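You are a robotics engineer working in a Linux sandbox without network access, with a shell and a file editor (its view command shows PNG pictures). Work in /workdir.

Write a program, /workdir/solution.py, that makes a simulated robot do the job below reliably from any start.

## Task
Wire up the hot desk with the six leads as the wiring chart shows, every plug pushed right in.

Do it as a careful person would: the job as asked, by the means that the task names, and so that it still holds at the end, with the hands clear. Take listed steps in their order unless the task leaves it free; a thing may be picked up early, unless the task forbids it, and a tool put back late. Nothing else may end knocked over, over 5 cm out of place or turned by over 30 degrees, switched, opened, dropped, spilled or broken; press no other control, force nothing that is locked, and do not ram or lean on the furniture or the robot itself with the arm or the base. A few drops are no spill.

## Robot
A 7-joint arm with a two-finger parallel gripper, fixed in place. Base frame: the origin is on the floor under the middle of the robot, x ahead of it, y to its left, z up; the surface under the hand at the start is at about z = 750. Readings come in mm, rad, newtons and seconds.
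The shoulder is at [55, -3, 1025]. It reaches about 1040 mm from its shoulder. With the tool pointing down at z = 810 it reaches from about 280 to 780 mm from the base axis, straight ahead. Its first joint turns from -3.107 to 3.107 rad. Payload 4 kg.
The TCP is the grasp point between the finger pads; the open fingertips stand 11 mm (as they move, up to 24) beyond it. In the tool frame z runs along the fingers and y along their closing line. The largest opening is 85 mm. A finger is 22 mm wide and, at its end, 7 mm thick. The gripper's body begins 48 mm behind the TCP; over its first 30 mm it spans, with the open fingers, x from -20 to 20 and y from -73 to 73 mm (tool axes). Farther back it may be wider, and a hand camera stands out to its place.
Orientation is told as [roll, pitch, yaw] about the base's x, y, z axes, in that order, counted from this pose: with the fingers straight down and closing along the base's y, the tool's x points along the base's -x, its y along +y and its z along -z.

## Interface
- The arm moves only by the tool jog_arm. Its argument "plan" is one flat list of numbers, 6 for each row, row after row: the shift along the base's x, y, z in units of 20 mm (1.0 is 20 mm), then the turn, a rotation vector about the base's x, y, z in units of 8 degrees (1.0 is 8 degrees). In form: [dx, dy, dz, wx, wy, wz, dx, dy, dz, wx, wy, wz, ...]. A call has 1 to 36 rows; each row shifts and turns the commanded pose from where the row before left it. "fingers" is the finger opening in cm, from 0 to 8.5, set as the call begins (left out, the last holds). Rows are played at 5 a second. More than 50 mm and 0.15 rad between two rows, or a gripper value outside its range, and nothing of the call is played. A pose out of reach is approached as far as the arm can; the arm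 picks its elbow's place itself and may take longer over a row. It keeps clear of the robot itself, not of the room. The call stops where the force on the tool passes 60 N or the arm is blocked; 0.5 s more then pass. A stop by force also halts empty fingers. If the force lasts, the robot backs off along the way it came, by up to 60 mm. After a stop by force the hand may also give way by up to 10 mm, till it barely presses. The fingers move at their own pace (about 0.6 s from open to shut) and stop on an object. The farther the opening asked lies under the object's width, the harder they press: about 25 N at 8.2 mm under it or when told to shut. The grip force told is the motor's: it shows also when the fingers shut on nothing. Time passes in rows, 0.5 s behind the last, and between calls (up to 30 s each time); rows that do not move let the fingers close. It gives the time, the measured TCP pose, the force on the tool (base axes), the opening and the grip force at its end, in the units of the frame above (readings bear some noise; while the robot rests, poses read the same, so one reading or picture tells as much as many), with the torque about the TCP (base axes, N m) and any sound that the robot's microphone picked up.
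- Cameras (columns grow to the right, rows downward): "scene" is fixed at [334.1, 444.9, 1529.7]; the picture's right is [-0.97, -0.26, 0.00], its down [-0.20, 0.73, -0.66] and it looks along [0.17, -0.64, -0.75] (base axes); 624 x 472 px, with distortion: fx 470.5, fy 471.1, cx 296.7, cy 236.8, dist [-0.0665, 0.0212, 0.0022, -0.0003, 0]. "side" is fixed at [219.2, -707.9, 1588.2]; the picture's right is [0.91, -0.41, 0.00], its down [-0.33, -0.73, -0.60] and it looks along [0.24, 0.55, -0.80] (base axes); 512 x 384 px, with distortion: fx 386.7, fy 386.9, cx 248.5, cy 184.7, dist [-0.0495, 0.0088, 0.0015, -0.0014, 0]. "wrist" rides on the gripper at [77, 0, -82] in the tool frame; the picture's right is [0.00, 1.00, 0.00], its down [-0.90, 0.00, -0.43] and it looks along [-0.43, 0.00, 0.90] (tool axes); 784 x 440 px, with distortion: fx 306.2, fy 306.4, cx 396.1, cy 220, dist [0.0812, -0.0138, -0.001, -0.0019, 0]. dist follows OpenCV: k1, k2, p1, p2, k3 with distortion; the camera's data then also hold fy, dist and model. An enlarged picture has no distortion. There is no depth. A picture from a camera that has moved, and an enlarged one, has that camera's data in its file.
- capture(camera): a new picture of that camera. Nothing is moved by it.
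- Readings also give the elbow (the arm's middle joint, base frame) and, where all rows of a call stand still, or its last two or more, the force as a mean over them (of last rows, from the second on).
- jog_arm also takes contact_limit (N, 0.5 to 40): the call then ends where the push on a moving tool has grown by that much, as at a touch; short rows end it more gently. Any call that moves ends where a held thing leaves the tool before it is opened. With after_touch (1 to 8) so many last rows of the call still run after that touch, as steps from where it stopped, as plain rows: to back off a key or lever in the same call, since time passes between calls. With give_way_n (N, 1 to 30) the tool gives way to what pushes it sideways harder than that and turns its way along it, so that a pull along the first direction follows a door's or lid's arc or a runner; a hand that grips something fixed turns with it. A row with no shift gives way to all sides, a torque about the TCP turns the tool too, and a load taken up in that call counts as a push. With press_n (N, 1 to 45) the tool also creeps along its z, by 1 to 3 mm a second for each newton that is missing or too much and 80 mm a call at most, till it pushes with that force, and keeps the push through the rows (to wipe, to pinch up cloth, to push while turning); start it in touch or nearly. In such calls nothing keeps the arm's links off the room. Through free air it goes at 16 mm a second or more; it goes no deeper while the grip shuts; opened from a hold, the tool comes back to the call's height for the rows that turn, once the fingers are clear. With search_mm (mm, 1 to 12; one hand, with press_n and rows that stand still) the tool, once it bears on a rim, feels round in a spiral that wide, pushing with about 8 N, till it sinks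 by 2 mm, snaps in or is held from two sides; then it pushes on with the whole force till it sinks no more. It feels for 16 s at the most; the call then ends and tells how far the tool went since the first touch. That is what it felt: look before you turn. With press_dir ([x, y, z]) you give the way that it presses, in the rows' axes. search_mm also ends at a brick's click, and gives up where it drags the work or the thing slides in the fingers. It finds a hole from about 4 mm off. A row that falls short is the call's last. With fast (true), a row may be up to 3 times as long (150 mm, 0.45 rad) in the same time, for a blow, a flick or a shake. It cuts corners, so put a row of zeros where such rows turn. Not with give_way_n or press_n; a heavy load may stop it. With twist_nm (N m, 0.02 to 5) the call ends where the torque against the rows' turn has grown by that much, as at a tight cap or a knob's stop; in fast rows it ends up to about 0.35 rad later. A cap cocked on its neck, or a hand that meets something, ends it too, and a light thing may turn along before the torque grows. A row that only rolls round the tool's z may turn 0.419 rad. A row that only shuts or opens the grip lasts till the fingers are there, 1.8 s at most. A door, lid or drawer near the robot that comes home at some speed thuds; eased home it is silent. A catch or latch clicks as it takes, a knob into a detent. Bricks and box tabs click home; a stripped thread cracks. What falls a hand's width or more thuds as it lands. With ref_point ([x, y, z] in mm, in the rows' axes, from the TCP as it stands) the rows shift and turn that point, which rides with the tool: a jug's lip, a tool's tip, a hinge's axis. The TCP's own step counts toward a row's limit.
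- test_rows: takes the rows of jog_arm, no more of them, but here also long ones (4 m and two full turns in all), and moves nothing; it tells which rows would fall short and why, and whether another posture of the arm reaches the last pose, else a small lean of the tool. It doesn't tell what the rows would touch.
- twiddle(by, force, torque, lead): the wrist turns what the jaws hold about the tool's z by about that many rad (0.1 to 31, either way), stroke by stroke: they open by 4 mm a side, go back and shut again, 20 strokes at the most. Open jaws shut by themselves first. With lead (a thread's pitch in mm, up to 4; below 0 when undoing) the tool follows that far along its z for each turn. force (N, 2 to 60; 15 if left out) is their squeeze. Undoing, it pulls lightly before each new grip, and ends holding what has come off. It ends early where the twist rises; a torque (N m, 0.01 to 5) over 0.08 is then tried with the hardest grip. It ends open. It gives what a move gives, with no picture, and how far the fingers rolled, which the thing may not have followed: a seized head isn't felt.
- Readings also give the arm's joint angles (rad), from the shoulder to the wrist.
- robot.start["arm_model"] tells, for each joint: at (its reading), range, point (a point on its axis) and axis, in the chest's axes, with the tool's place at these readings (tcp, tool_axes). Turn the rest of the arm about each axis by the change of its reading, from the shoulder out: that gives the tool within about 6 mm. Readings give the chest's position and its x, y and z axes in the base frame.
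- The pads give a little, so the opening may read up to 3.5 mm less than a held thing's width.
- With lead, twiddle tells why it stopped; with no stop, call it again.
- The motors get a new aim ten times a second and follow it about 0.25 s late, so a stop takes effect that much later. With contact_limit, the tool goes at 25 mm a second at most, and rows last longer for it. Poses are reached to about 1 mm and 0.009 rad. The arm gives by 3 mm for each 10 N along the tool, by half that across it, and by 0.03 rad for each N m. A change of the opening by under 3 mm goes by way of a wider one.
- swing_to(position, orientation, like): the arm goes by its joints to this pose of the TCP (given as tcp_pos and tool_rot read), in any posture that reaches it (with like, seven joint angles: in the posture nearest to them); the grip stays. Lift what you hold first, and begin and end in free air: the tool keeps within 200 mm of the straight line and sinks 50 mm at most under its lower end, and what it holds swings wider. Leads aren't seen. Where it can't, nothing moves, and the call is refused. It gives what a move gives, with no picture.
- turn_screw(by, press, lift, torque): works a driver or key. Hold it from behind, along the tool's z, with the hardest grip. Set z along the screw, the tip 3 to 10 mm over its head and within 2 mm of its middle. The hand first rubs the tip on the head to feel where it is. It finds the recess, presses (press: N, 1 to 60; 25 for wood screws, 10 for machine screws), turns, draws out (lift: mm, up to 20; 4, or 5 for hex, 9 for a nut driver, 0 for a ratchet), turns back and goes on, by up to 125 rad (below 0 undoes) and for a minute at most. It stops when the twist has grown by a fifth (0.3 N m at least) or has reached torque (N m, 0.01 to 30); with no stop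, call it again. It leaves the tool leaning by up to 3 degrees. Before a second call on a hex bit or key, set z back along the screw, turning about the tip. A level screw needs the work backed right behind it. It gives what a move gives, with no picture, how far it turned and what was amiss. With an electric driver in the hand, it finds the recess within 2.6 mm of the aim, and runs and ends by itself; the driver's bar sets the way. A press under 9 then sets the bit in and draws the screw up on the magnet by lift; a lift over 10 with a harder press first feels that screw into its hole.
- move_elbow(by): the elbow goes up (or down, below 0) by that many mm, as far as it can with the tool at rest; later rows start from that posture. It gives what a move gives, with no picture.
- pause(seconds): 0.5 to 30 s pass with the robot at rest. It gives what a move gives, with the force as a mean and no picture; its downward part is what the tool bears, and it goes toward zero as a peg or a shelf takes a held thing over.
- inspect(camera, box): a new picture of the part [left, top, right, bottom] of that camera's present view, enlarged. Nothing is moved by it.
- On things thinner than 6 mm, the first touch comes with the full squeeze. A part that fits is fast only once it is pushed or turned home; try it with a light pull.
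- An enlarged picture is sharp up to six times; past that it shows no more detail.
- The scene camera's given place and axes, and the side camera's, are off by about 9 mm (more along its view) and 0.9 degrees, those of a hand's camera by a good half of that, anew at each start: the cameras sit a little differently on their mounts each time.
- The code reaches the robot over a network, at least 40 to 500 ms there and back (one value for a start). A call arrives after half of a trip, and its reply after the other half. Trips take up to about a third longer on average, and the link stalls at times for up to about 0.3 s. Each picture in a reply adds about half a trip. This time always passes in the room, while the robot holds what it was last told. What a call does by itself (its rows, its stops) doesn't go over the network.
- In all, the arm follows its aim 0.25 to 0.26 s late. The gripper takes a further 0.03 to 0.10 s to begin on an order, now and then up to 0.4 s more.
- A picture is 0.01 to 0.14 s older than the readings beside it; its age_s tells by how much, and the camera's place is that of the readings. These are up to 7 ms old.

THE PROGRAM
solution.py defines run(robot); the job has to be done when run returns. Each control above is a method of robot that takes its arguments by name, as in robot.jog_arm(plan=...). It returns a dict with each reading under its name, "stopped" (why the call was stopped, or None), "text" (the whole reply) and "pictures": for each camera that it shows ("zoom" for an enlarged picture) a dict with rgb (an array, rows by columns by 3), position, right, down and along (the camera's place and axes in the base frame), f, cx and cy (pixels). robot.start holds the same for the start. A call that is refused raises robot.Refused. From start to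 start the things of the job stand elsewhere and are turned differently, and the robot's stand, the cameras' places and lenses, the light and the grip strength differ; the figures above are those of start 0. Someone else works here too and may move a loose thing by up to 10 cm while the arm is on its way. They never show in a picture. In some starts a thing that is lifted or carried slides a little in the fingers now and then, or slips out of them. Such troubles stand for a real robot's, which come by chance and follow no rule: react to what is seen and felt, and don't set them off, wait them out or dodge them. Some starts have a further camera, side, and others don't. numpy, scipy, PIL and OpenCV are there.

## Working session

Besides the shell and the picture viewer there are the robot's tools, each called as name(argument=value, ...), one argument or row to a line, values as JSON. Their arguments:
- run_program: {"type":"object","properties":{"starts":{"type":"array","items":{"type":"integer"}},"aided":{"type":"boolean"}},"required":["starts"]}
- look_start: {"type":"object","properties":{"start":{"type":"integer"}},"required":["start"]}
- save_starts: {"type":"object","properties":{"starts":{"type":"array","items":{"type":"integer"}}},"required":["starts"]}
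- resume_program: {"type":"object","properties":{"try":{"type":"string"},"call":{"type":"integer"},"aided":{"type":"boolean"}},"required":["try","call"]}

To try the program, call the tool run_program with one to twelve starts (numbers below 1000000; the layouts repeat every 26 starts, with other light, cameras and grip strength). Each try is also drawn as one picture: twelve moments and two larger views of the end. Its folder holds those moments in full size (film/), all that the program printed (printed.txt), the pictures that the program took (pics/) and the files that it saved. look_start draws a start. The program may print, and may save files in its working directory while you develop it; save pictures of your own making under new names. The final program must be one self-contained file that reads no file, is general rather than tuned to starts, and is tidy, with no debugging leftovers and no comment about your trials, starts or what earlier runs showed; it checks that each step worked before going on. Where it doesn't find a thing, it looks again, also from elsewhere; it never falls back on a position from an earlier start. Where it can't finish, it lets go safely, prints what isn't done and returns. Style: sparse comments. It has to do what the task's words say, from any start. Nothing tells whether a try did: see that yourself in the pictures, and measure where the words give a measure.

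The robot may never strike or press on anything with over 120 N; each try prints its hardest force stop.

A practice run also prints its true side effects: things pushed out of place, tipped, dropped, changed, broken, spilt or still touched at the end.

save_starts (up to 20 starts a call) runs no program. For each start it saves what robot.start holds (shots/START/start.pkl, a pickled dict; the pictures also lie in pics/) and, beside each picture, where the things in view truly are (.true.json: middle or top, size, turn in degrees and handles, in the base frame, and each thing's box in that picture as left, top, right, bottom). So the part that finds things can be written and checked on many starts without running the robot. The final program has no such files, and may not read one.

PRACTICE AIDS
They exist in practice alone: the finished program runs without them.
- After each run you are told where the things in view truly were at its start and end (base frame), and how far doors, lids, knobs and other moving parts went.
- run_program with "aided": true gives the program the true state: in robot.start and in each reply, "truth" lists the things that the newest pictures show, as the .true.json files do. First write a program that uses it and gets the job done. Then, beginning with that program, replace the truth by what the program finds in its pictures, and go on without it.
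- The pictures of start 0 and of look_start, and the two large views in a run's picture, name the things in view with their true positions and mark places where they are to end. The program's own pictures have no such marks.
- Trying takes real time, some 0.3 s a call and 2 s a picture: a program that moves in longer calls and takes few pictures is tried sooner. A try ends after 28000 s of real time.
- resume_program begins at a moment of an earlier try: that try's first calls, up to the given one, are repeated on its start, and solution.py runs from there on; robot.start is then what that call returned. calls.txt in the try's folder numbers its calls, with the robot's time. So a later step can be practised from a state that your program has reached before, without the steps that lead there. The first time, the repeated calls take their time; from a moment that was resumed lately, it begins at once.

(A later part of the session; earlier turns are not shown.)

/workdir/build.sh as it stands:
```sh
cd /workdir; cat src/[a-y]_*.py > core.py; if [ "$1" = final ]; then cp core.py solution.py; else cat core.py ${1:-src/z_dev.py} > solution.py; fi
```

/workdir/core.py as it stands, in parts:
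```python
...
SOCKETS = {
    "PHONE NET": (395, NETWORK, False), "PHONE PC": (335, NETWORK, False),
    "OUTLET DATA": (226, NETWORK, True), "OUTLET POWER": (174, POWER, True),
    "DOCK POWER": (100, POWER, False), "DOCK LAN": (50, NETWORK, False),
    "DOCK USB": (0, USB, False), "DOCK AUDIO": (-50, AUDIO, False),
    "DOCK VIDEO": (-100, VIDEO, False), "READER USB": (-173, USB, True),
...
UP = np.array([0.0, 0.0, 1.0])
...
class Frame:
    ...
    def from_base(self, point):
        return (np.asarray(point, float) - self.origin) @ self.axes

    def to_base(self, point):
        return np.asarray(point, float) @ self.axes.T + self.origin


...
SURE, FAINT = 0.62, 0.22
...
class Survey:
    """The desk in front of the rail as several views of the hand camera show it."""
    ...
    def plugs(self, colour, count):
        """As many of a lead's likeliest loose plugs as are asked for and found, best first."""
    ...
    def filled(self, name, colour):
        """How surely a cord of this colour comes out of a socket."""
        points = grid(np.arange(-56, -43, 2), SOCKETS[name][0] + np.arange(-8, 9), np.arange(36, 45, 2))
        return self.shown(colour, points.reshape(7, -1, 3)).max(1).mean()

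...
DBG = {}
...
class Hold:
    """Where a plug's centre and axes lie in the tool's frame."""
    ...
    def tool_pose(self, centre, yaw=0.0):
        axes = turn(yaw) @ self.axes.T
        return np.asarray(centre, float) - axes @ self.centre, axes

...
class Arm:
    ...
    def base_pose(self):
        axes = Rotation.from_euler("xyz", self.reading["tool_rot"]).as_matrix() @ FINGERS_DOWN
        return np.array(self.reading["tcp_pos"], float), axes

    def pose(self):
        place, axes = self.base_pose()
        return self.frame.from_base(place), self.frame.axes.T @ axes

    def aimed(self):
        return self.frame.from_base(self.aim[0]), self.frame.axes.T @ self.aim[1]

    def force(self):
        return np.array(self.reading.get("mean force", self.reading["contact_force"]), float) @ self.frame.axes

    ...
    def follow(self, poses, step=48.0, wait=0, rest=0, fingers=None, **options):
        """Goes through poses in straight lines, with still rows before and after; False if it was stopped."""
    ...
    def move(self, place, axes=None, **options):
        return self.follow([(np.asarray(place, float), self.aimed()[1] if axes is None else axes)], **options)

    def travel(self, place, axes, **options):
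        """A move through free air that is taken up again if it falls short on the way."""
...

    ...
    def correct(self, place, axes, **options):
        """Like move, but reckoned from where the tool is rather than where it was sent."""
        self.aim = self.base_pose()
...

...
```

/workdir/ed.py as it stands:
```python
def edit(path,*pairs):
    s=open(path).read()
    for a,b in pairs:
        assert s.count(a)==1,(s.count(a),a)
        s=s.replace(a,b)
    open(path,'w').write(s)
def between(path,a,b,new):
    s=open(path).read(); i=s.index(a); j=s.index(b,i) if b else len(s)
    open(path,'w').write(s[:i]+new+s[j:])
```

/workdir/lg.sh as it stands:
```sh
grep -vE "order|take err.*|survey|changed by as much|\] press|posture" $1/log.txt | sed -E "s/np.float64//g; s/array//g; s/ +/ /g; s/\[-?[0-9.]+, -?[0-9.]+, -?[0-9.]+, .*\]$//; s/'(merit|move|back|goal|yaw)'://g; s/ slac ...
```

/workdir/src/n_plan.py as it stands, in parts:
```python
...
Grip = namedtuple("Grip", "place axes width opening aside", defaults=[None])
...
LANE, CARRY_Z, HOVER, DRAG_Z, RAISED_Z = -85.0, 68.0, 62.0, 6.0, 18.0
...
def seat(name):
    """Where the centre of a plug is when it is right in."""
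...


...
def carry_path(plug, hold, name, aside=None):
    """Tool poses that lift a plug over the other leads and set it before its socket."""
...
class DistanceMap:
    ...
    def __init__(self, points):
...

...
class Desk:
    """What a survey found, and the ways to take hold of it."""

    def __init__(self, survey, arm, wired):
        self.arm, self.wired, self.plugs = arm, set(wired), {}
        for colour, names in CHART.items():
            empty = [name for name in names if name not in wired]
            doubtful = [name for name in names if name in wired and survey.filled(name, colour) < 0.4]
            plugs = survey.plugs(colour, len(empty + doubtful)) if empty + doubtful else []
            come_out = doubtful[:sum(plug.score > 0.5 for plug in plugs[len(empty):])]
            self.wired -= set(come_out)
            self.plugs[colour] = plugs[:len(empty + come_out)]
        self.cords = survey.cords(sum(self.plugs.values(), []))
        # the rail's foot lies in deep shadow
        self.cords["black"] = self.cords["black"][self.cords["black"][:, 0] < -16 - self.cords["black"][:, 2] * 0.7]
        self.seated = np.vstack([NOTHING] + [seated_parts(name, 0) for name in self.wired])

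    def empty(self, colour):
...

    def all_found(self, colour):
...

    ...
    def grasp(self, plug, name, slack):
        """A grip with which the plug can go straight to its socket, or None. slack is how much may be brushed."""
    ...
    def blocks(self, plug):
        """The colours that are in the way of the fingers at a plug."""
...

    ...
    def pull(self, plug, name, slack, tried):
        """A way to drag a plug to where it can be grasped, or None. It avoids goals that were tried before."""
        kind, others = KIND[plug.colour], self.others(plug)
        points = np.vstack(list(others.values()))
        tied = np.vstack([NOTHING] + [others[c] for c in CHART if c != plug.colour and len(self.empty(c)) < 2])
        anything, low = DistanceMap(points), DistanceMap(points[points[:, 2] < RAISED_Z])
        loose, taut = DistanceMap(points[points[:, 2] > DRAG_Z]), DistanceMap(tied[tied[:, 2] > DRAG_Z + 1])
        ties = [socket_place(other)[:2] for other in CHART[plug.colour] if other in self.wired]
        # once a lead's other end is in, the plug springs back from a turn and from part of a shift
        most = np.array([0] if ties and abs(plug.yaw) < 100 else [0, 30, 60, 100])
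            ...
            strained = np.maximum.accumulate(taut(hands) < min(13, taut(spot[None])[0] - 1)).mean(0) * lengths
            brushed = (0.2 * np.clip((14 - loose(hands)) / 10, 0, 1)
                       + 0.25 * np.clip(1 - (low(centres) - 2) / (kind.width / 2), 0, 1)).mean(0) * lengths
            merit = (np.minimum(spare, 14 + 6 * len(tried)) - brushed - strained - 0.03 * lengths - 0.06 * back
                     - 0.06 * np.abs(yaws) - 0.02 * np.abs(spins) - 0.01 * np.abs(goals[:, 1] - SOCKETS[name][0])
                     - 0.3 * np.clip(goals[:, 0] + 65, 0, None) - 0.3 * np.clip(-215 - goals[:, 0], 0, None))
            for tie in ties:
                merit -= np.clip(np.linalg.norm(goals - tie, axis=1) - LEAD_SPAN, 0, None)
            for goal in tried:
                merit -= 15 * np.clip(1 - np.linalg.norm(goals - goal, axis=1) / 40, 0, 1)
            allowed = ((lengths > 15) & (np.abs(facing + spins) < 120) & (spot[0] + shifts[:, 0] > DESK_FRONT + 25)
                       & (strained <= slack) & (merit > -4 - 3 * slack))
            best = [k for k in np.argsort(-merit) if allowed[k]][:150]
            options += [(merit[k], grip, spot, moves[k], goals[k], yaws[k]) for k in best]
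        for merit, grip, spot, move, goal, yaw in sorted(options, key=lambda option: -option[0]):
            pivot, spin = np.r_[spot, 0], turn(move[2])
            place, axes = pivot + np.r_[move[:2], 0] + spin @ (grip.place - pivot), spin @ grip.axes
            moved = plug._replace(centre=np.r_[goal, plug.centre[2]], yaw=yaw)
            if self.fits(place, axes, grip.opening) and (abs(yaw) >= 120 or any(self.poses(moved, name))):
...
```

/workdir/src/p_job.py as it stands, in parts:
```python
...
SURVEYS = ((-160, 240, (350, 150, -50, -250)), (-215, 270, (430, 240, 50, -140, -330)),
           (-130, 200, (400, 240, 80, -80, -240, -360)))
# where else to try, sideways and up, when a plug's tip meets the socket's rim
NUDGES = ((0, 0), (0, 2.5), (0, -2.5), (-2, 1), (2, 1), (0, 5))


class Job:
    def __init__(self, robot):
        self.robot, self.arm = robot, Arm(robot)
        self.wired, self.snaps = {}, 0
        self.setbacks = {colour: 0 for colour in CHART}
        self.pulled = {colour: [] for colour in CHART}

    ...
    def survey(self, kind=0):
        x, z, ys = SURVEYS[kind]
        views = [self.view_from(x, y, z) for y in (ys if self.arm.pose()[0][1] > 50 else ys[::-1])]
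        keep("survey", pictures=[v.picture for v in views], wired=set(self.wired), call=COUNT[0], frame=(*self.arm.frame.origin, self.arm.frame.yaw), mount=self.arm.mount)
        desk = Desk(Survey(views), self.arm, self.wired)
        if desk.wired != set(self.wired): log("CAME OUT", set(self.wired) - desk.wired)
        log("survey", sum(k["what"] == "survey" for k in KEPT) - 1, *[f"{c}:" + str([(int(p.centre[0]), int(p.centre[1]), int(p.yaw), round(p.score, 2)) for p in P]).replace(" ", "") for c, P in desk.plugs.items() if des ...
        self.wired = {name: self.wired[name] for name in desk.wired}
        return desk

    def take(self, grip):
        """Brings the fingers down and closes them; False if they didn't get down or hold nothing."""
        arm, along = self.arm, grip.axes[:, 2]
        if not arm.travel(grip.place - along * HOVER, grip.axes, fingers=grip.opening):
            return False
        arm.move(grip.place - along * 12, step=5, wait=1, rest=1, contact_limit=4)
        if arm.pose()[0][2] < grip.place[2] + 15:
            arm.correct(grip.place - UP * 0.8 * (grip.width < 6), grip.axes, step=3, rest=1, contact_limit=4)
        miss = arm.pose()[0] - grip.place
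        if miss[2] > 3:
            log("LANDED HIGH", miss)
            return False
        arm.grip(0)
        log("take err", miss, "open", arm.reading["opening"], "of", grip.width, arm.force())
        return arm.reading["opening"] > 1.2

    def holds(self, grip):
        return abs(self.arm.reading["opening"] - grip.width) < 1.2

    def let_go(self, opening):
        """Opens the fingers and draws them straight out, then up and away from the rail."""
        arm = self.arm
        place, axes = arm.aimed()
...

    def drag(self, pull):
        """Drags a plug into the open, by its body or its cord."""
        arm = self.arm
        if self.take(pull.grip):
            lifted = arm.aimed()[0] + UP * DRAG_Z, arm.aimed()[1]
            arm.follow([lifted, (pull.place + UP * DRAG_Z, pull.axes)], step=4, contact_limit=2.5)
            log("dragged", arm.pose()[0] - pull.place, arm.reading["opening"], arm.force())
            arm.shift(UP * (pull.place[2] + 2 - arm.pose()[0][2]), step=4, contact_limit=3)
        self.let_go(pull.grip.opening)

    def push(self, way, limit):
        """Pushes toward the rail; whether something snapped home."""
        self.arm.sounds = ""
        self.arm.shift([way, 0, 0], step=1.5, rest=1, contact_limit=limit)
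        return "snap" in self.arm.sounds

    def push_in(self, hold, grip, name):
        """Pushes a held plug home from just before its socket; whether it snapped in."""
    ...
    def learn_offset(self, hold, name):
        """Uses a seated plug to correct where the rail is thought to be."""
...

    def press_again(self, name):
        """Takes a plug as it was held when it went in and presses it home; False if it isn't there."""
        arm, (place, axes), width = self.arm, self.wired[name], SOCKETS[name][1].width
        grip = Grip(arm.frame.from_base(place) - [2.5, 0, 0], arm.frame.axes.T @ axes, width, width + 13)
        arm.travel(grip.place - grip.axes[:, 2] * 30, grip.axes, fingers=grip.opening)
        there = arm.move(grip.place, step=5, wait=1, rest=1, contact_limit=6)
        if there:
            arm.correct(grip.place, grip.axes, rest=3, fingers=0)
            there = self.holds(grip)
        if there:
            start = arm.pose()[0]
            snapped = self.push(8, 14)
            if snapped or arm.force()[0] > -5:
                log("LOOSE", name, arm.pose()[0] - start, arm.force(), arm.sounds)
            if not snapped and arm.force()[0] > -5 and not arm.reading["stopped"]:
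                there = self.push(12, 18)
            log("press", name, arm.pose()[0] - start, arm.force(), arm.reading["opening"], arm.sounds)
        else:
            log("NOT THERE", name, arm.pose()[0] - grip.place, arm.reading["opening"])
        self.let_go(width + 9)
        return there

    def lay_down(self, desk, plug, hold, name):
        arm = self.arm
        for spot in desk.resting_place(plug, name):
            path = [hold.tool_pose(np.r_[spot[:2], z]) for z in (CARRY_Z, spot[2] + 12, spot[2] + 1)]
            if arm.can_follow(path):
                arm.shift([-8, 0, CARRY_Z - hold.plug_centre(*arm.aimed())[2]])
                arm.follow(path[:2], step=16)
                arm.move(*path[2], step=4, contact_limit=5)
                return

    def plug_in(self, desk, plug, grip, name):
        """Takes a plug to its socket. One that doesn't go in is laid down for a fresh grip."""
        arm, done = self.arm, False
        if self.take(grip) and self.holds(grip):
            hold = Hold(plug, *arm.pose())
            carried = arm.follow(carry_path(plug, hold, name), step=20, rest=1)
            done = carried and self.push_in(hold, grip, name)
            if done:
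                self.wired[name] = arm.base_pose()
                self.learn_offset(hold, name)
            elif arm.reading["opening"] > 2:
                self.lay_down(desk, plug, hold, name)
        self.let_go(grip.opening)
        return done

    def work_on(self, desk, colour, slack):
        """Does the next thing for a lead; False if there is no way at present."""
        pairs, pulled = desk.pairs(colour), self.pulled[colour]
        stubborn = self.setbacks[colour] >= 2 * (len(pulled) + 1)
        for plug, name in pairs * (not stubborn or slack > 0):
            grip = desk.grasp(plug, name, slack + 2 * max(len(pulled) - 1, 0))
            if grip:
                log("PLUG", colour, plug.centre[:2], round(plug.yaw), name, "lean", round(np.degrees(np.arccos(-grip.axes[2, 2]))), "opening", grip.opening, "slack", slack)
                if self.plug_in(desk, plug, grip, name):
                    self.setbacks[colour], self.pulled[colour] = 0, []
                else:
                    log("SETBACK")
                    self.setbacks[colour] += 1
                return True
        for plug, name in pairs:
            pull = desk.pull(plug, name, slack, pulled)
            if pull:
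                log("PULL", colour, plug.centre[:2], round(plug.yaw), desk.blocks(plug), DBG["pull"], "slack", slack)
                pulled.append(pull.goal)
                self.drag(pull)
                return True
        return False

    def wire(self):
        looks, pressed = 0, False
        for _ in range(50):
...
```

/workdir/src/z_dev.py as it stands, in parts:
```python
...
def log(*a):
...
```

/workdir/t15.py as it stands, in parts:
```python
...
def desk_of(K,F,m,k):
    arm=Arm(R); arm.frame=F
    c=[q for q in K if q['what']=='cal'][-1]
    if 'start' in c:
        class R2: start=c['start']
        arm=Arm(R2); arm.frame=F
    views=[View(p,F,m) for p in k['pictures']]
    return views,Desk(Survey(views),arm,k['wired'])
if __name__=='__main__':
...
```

```bash
cd /workdir && bash lg.sh runs/017_start14 150 | sed -n '/^\[2[3-9][0-9]\]/p;/^\[3[0-6][0-9]\]/p'; grep -E "^\[(9[0-9]|10[0-9]|11[0-9])\]" runs/017_start8/log.txt | grep -v survey | cut -c1-160; echo; cat runs/017_start{1,3,5,6,8,9,10,11,12,13,14}/log.txt | grep "\] push" | grep -v "(0, 0).*'snap'" | cut -c1-100
```

```text
[233] push PHONE PC [-0.1 0.4 -0.1] [-11.7 0.5 2.7] 'snap' 
[242] PLUG blue [-103.9 253.2] 42 PHONE NET lean 15 op 23
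[249] push PHONE NET [ 0.6 0.3 -0.5] [-12.4 -1.7 2.6] 'snap' 
[258] PULL blue [-35.5 38.7] -34 {'yellow'} { -40.2,  ([-20., 30., 0.]),  139.0,  ([-56.7, 67.8]),  -35, 'lean': 0}
[263] dragged [ 1.1 -0.5 6.8] 4.3 [-0.5 0.2 0.6]
[273] PULL blue [-84.3 64.5] -68 {'yellow', 'green'} { -25.2,  ([-40. , 50. , 68.5]),  82.0,  ([-82.6, 163.9]),  -21, 'lean': 0}
[276] LANDED HIGH [1.2 0.8 6.3]
[285] PULL blue [-85.9 67.4] -67 {'yellow', 'green'} { -29.0,  ([-20., 30., 30.]),  82.0,  ([-81.9, 114.7]),  -46, 'lean': 0}
[288] LANDED HIGH [ 0.4 -1.1 3.4]
[297] PULL blue [-87.7 69.8] -67 {'yellow', 'green'} { -31.6,  ([ 30., 150., 67.]),  77.0,  ([-30. , 257.1]),  -30, 'lean': 0}
[300] LANDED HIGH [ 0.7 -1.1 3.6]
[309] PULL green [-65.8 82.4] -20 {'yellow'} { 6.5,  ([-60., -60., 0.]),  54.0,  ([-126.4, 29.4]),  -12, 'lean': 15}
[322] PULL green [-65. 81.] -17 {'yellow'} { 4.7,  ([-110., -50., 17.]),  78.0,  ([-177.7, 29.1]),  -17, 'lean': 0}
[335] PLUG green [-67.9 81.3] -16 DOCK AUDIO lean 5 op 16
[342] push DOCK AUDIO [ 3.2 0.2 -0.6] [-9.5 0.6 3.2] 'snap' 
[351] PLUG blue [-86.2 77.9] -73 OUTLET DATA lean 15 op 20
[359] push OUTLET DATA [-6.3 0.3 -0. ] [-0.5 0.3 0.3] '' 
[362] push OUTLET DATA [ 0.9 0.3 -0.1] [-11.8 -0.4 4.1] 'snap' 
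[94] short: stopped in row 14: the force on the tool changed by as much as was asked; the commanded pose now lies on the row's line, as far along as the tool go
[94] push DOCK AUDIO (-2, 1) at [-9.5 -3.3 -0.6] [-0.8 -0.7 -0.4] '' [-0.2, 0.8, 0.6, 1.6, 2.3, -0.8, 1.2]
[99] short: stopped in row 16: the force on the tool changed by as much as was asked; the commanded pose now lies on the row's line, as far along as the tool go
[99] push DOCK AUDIO (2, 1) at [-8.2  2.4 -0.9] [-0.3 -0.6 -0.2] '' [-0.2, 0.8, 0.6, 1.6, 2.3, -0.8, 1.2]
[102] push DOCK AUDIO (2, 1) at [5.4 3.4 0.2] [ 0.1  1.1 -0.3] '' [-0.2, 0.8, 0.6, 1.6, 2.3, -0.8, 1.2]
[105] short: stopped in row 14: the force on the tool changed by as much as was asked; the commanded pose now lies on the row's line, as far along as the tool g
[109] SETBACK
[117] order ['green', 'black', 'yellow', 'blue', 'white'] looks 0
[117] PLUG green [-26.6 -25.2] 20 DOCK AUDIO lean 15 opening 19 slack 0

[176] push PHONE PC (0, 0) at [-9.2 -0.1  1.3] [-0.3  0.1  1.7] '' [0.7, 0.7, 0.7, 1.8, 2.3, -0.6, 0
[183] push PHONE PC (0, 2.5) at [-4.9  0.1  1.2] [-1.2 -0.5 -0.6] '' [0.7, 0.7, 0.7, 1.8, 2.3, -0.6,
[186] push PHONE PC (0, 2.5) at [2.3 0.2 1.6] [-9.6 -0.9  3.6] 'snap' [0.7, 0.8, 0.7, 1.8, 2.4, -0.6
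[284] push MONITOR VIDEO (0, 0) at [-0.  -0.4 -0.6] [ 1.3 -0.7  2. ] '' [-0.9, 1.3, 0.4, 0.5, 2.5, -
[349] push DOCK VIDEO (0, 0) at [-6.6 -3.1  0.8] [-2.  -0.4 -0.7] '' [-0.2, 0.9, 0.8, 1.5, 2.2, -1.0
[353] push DOCK VIDEO (0, 2.5) at [ 2.2 -0.1 -0.1] [-10.9   4.8   1.8] 'snap' [-0.2, 0.9, 0.8, 1.4, 
[113] push PHONE PC (0, 0) at [-1.   0.   0.4] [-0.3  1.1 -0.5] '' [0.7, 0.7, 0.8, 1.9, 2.0, -0.5, 0
[166] push SPEAKER AUDIO (0, 0) at [-0.3 -0.4 -1.3] [1.6 1.2 0. ] '' [-0.7, 1.2, 0.6, 0.8, 2.2, -1.2
[172] push PHONE PC (0, 0) at [-4.5  0.6  0.7] [-0.2 -0.8 -0.3] '' [0.1, 0.9, 1.0, 1.7, 2.1, -0.8, 0
[79] push DOCK POWER (0, 0) at [ 0.2  0.3 -2.2] [ 3.7 -1.2 -3.3] '' [0.1, 0.7, 0.8, 1.9, 2.1, -0.7, 
[149] push PHONE PC (0, 0) at [-1.1  0.4  1.4] [ 0.1  0.  -0.5] '' [0.5, 0.6, 0.6, 2.0, 2.4, -0.4, 0
[61] push SPEAKER AUDIO (0, 0) at [-1.1  0.  -1.2] [ 0.3 -0.2 -0.6] '' [-0.6, 1.1, 0.8, 1.0, 2.1, -1
[80] push DOCK AUDIO (0, 0) at [-12.   -2.6  -1.3] [-0.5 -0.7 -0.5] '' [-0.2, 0.8, 0.6, 1.6, 2.3, -0
[83] push DOCK AUDIO (0, 2.5) at [-11.3  -0.4   0.4] [-0.   0.3 -0.1] '' [-0.2, 0.8, 0.6, 1.6, 2.3, 
[89] push DOCK AUDIO (0, -2.5) at [-10.3  -0.   -2.3] [-1.3  0.5  0.4] '' [-0.2, 0.8, 0.6, 1.6, 2.3,
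[94] push DOCK AUDIO (-2, 1) at [-9.5 -3.3 -0.6] [-0.8 -0.7 -0.4] '' [-0.2, 0.8, 0.6, 1.6, 2.3, -0.8
[99] push DOCK AUDIO (2, 1) at [-8.2  2.4 -0.9] [-0.3 -0.6 -0.2] '' [-0.2, 0.8, 0.6, 1.6, 2.3, -0.8,
[102] push DOCK AUDIO (2, 1) at [5.4 3.4 0.2] [ 0.1  1.1 -0.3] '' [-0.2, 0.8, 0.6, 1.6, 2.3, -0.8, 1
[186] push PHONE PC (0, 0) at [-3.5 -0.   0.6] [-2.1 -0.5  0. ] '' [1.0, 0.9, 0.9, 1.7, 2.3, -0.7, 0
[359] push OUTLET DATA (0, 0) at [-6.3  0.3 -0. ] [-0.5  0.3  0.3] '' [1.0, 1.1, 1.4, 1.8, 1.8, -1.1
```

```bash
cd /workdir && python - <<'E'
from ed import *
edit('src/p_job.py',
('''        self.wired, self.snaps = {}, 0
''','''        self.wired, self.held_at, self.snaps = set(), {}, 0
'''),
('''        desk = Desk(Survey(views), self.arm, self.wired)
        if desk.wired != set(self.wired): log("CAME OUT", set(self.wired) - desk.wired)
''','''        desk = Desk(Survey(views), self.arm, self.wired, set(self.held_at))
        if desk.wired != self.wired: log("CAME OUT", self.wired - desk.wired, "LODGED", desk.wired - self.wired)
'''),
('''        self.wired = {name: self.wired[name] for name in desk.wired}
''','''        self.wired = desk.wired
'''))
between('src/p_job.py',"    def take(","    def holds(",'''    def take(self, grip):
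        """Brings the fingers down and closes them; False if they didn't get down or hold nothing."""
        arm, along, on_cord = self.arm, grip.axes[:, 2], grip.width < 6
        over = grip.place - along * 13 / -along[2]
        aside, opening = (0, grip.opening) if grip.aside is None else (grip.aside, 2)
        if not arm.travel(grip.place + aside - along * HOVER, grip.axes, fingers=opening):
            return False
        if not arm.follow([(over + aside, grip.axes), (over, grip.axes)], step=5, wait=1, rest=1, contact_limit=4):
            log("STOPPED ABOVE", arm.pose()[0] - over)
            if np.linalg.norm(arm.pose()[0] - over) > 4:
                return False
        arm.correct(grip.place - UP * 0.8 * on_cord, grip.axes, step=3, wait=3 * (opening < grip.opening), rest=1,
                    fingers=grip.opening, contact_limit=4)
        miss = arm.pose()[0] - grip.place
        if miss[2] > (5 if on_cord else 3):
            log("LANDED HIGH", miss)
            return False
        arm.grip(0)
        log("take err", miss, "open", arm.reading["opening"], "of", grip.width, arm.force())
        return arm.reading["opening"] > 1.2

''')
between('src/p_job.py',"    def drag(","    def push(",'''    def drag(self, pull):
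        """Drags a plug into the open, by its body or its cord."""
        arm = self.arm
        if self.take(pull.grip):
            lifted = arm.aimed()[0] + UP * DRAG_Z, arm.aimed()[1]
            arm.follow([lifted, (pull.place + UP * DRAG_Z, pull.axes)], step=4, rest=1, contact_limit=2.5)
            log("dragged", arm.pose()[0] - pull.place, arm.reading["opening"], arm.force())
        self.let_go(pull.grip.opening)

''')
between('src/p_job.py',"    def press_again(","    def lay_down(",'''    def press_again(self, name):
        """Takes a plug as it was held when it went in and presses it home; whether it is there and moves no more."""
        arm, (place, axes), width = self.arm, self.held_at[name], SOCKETS[name][1].width
        grip = Grip(arm.frame.from_base(place) - [3, 0, 0], arm.frame.axes.T @ axes, width, width + 13)
        arm.travel(grip.place - grip.axes[:, 2] * 30, grip.axes, fingers=grip.opening)
        home = False
        for _ in range(4):
            if not arm.move(grip.place, step=5, wait=2, rest=1, fingers=grip.opening, contact_limit=6):
                break
            arm.correct(grip.place, grip.axes, rest=3, fingers=0)
            if not self.holds(grip):
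                break
            start = arm.pose()[0]
            snapped = self.push(10, 14)
            log("press", name, arm.pose()[0] - start, arm.force(), arm.reading["opening"], arm.sounds)
            home = bool(arm.reading["stopped"]) and (snapped or arm.pose()[0][0] - start[0] < 2.5)
            if home:
                break
        if not home or snapped: log("LOOSE", name, home, arm.pose()[0] - grip.place, arm.reading["opening"])
        self.let_go(width + 9)
        return home

''')
between('src/p_job.py',"    def plug_in(",None,'''    def plug_in(self, desk, plug, grip, name):
        """Takes a plug to its socket. One that doesn't go in is laid down for a fresh grip."""
        arm, done = self.arm, False
        if self.take(grip) and self.holds(grip):
            hold = Hold(plug, *arm.pose())
            place, axes = hold.tool_pose(seat(name))
            self.held_at[name] = arm.frame.to_base(place), arm.frame.axes @ axes
            carried = arm.follow(carry_path(plug, hold, name, grip.aside), step=20, rest=1)
            done = carried and self.push_in(hold, grip, name)
            if done:
                self.wired.add(name)
                self.held_at[name] = arm.base_pose()
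                self.learn_offset(hold, name)
            elif arm.reading["opening"] > 2:
                self.lay_down(desk, plug, hold, name)
        self.let_go(grip.opening)
        return done

    def work_on(self, desk, colour, slack):
        """Does the next thing for a lead; False if there is no way at present."""
        pairs, pulled = desk.pairs(colour), self.pulled[colour]
        stubborn = self.setbacks[colour] >= 2 * (len(pulled) + 1)
        for plug, name in pairs * (not stubborn or slack > 3):
            grip = desk.grasp(plug, name, slack + 2 * max(len(pulled) - 1, 0))
            if grip:
                log("PLUG", colour, plug.centre[:2], round(plug.yaw), name, "lean", round(np.degrees(np.arccos(-grip.axes[2, 2]))), "opening", grip.opening, "slack", slack, "" if grip.aside is None else f"aside {grip.aside}")
                if self.plug_in(desk, plug, grip, name):
                    self.setbacks[colour], self.pulled[colour] = 0, []
                else:
                    log("SETBACK")
                    self.setbacks[colour] += 1
                return True
        for plug, name in pairs:
            pull = desk.pull(plug, name, slack, pulled)
            if pull:
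                log("PULL", colour, plug.centre[:2], round(plug.yaw), desk.blocks(plug), DBG["pull"], "slack", slack)
                pulled.append(pull)
                self.drag(pull)
                return True
        return False

    def advance(self, desk, order):
        """Does the next thing, for an early lead of the order if that takes little brushing; False if it can't."""
        order = sorted(order, key=lambda colour: (self.setbacks[colour] + len(self.pulled[colour])) // 4)
        ways = sorted((tier + 1.2 * (rank > 0), rank, colour, slack)
                      for tier, slack in enumerate(SLACKS) for rank, colour in enumerate(order))
        return any(self.work_on(desk, colour, slack) for _, _, colour, slack in ways)

    def wire(self):
        """Plugs in all the leads, presses each plug once more and looks them over; gives the sockets not done."""
        looks, presses, unchecked = 0, 0, set(SOCKETS)
        for _ in range(70):
            desk = self.survey(looks % len(SURVEYS))
            order = desk.order()
            log("order", order, "looks", looks)
            if not order and (not unchecked or presses == 4):
                break
            if not order:
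                names = [name for name in SOCKETS if name in unchecked][::1 if self.arm.pose()[0][1] > 50 else -1]
                unchecked, presses = {name for name in names if not self.press_again(name)}, presses + 1
            elif (desk.all_found(order[0]) or looks >= len(SURVEYS) - 1) and self.advance(desk, order):
                looks, unchecked = 0, set(SOCKETS)
            elif looks < 2 * len(SURVEYS):
                looks += 1
            else:
                break
        return set(SOCKETS) - self.wired or unchecked
''')
edit('src/p_job.py',('''NUDGES = (''','''NUDGES = ('''),("(2, 1), (0, 5))\n","(2, 1), (0, 5))\n# how much the fingers may brush other cords, from the best way to the last resort\nSLACKS = (0, 3, 8, 20)\n"))
edit('src/n_plan.py',
('''    def __init__(self, survey, arm, wired):
''','''    def __init__(self, survey, arm, wired, tried):
'''),
('''            self.wired -= set(come_out)
            self.plugs[colour] = plugs[:len(empty + come_out)]
''','''            missing = max(len(empty) - sum(plug.score > SURE for plug in plugs), 0)
            lodged = [name for name in empty if name in tried and survey.filled(name, colour) > 0.7][:missing]
            self.wired = self.wired.difference(come_out).union(lodged)
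            self.plugs[colour] = plugs[:len(self.empty(colour))]
'''),
('''It avoids goals that were tried before."""''','''It avoids the ways that were tried."""'''),
('''            for goal in tried:
                merit -= 15 * np.clip(1 - np.linalg.norm(goals - goal, axis=1) / 40, 0, 1)
''','''            for earlier in tried:
                merit -= (10 * np.clip(1 - np.linalg.norm(goals - earlier.goal, axis=1) / 40, 0, 1)
                          + 5 * (np.linalg.norm(grip.place - earlier.grip.place) < 10))
'''))
edit('t15.py',("arm,k['wired'])","arm,k['wired'],set())"))
E
bash build.sh; grep -n "wired" src/z_dev.py | cut -c1-100; OMP_NUM_THREADS=1 python t16.py runs/017_start14 | tail -3
```

```text
23:        log("wired", len(job.wired), "pulls", sum("PULL" in l for l in LINES), "setbacks", sum("S
start14 18 blue 1 [-88.  70.] -67 GRASP s3 lean 44 aside [-20. -16.   0.] 1.0
start14 19 green 1 [-66.  82.] -20 GRASP s0 lean 15 aside [0. 0. 0.] 0.2
start14 20 green 1 [-65.  81.] -17 GRASP s0 lean 15 aside [0. 0. 0.] 0.3
```

```bash
cd /workdir && python - <<'E'
from ed import *
edit('src/p_job.py',
('''            if not self.holds(grip):
                break
            start =''','''            if arm.reading["opening"] < 2:
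                self.wired.remove(name)
                del self.held_at[name]
            if not self.holds(grip):
                break
            start ='''))
E
bash build.sh
```

```text
(no output)
```

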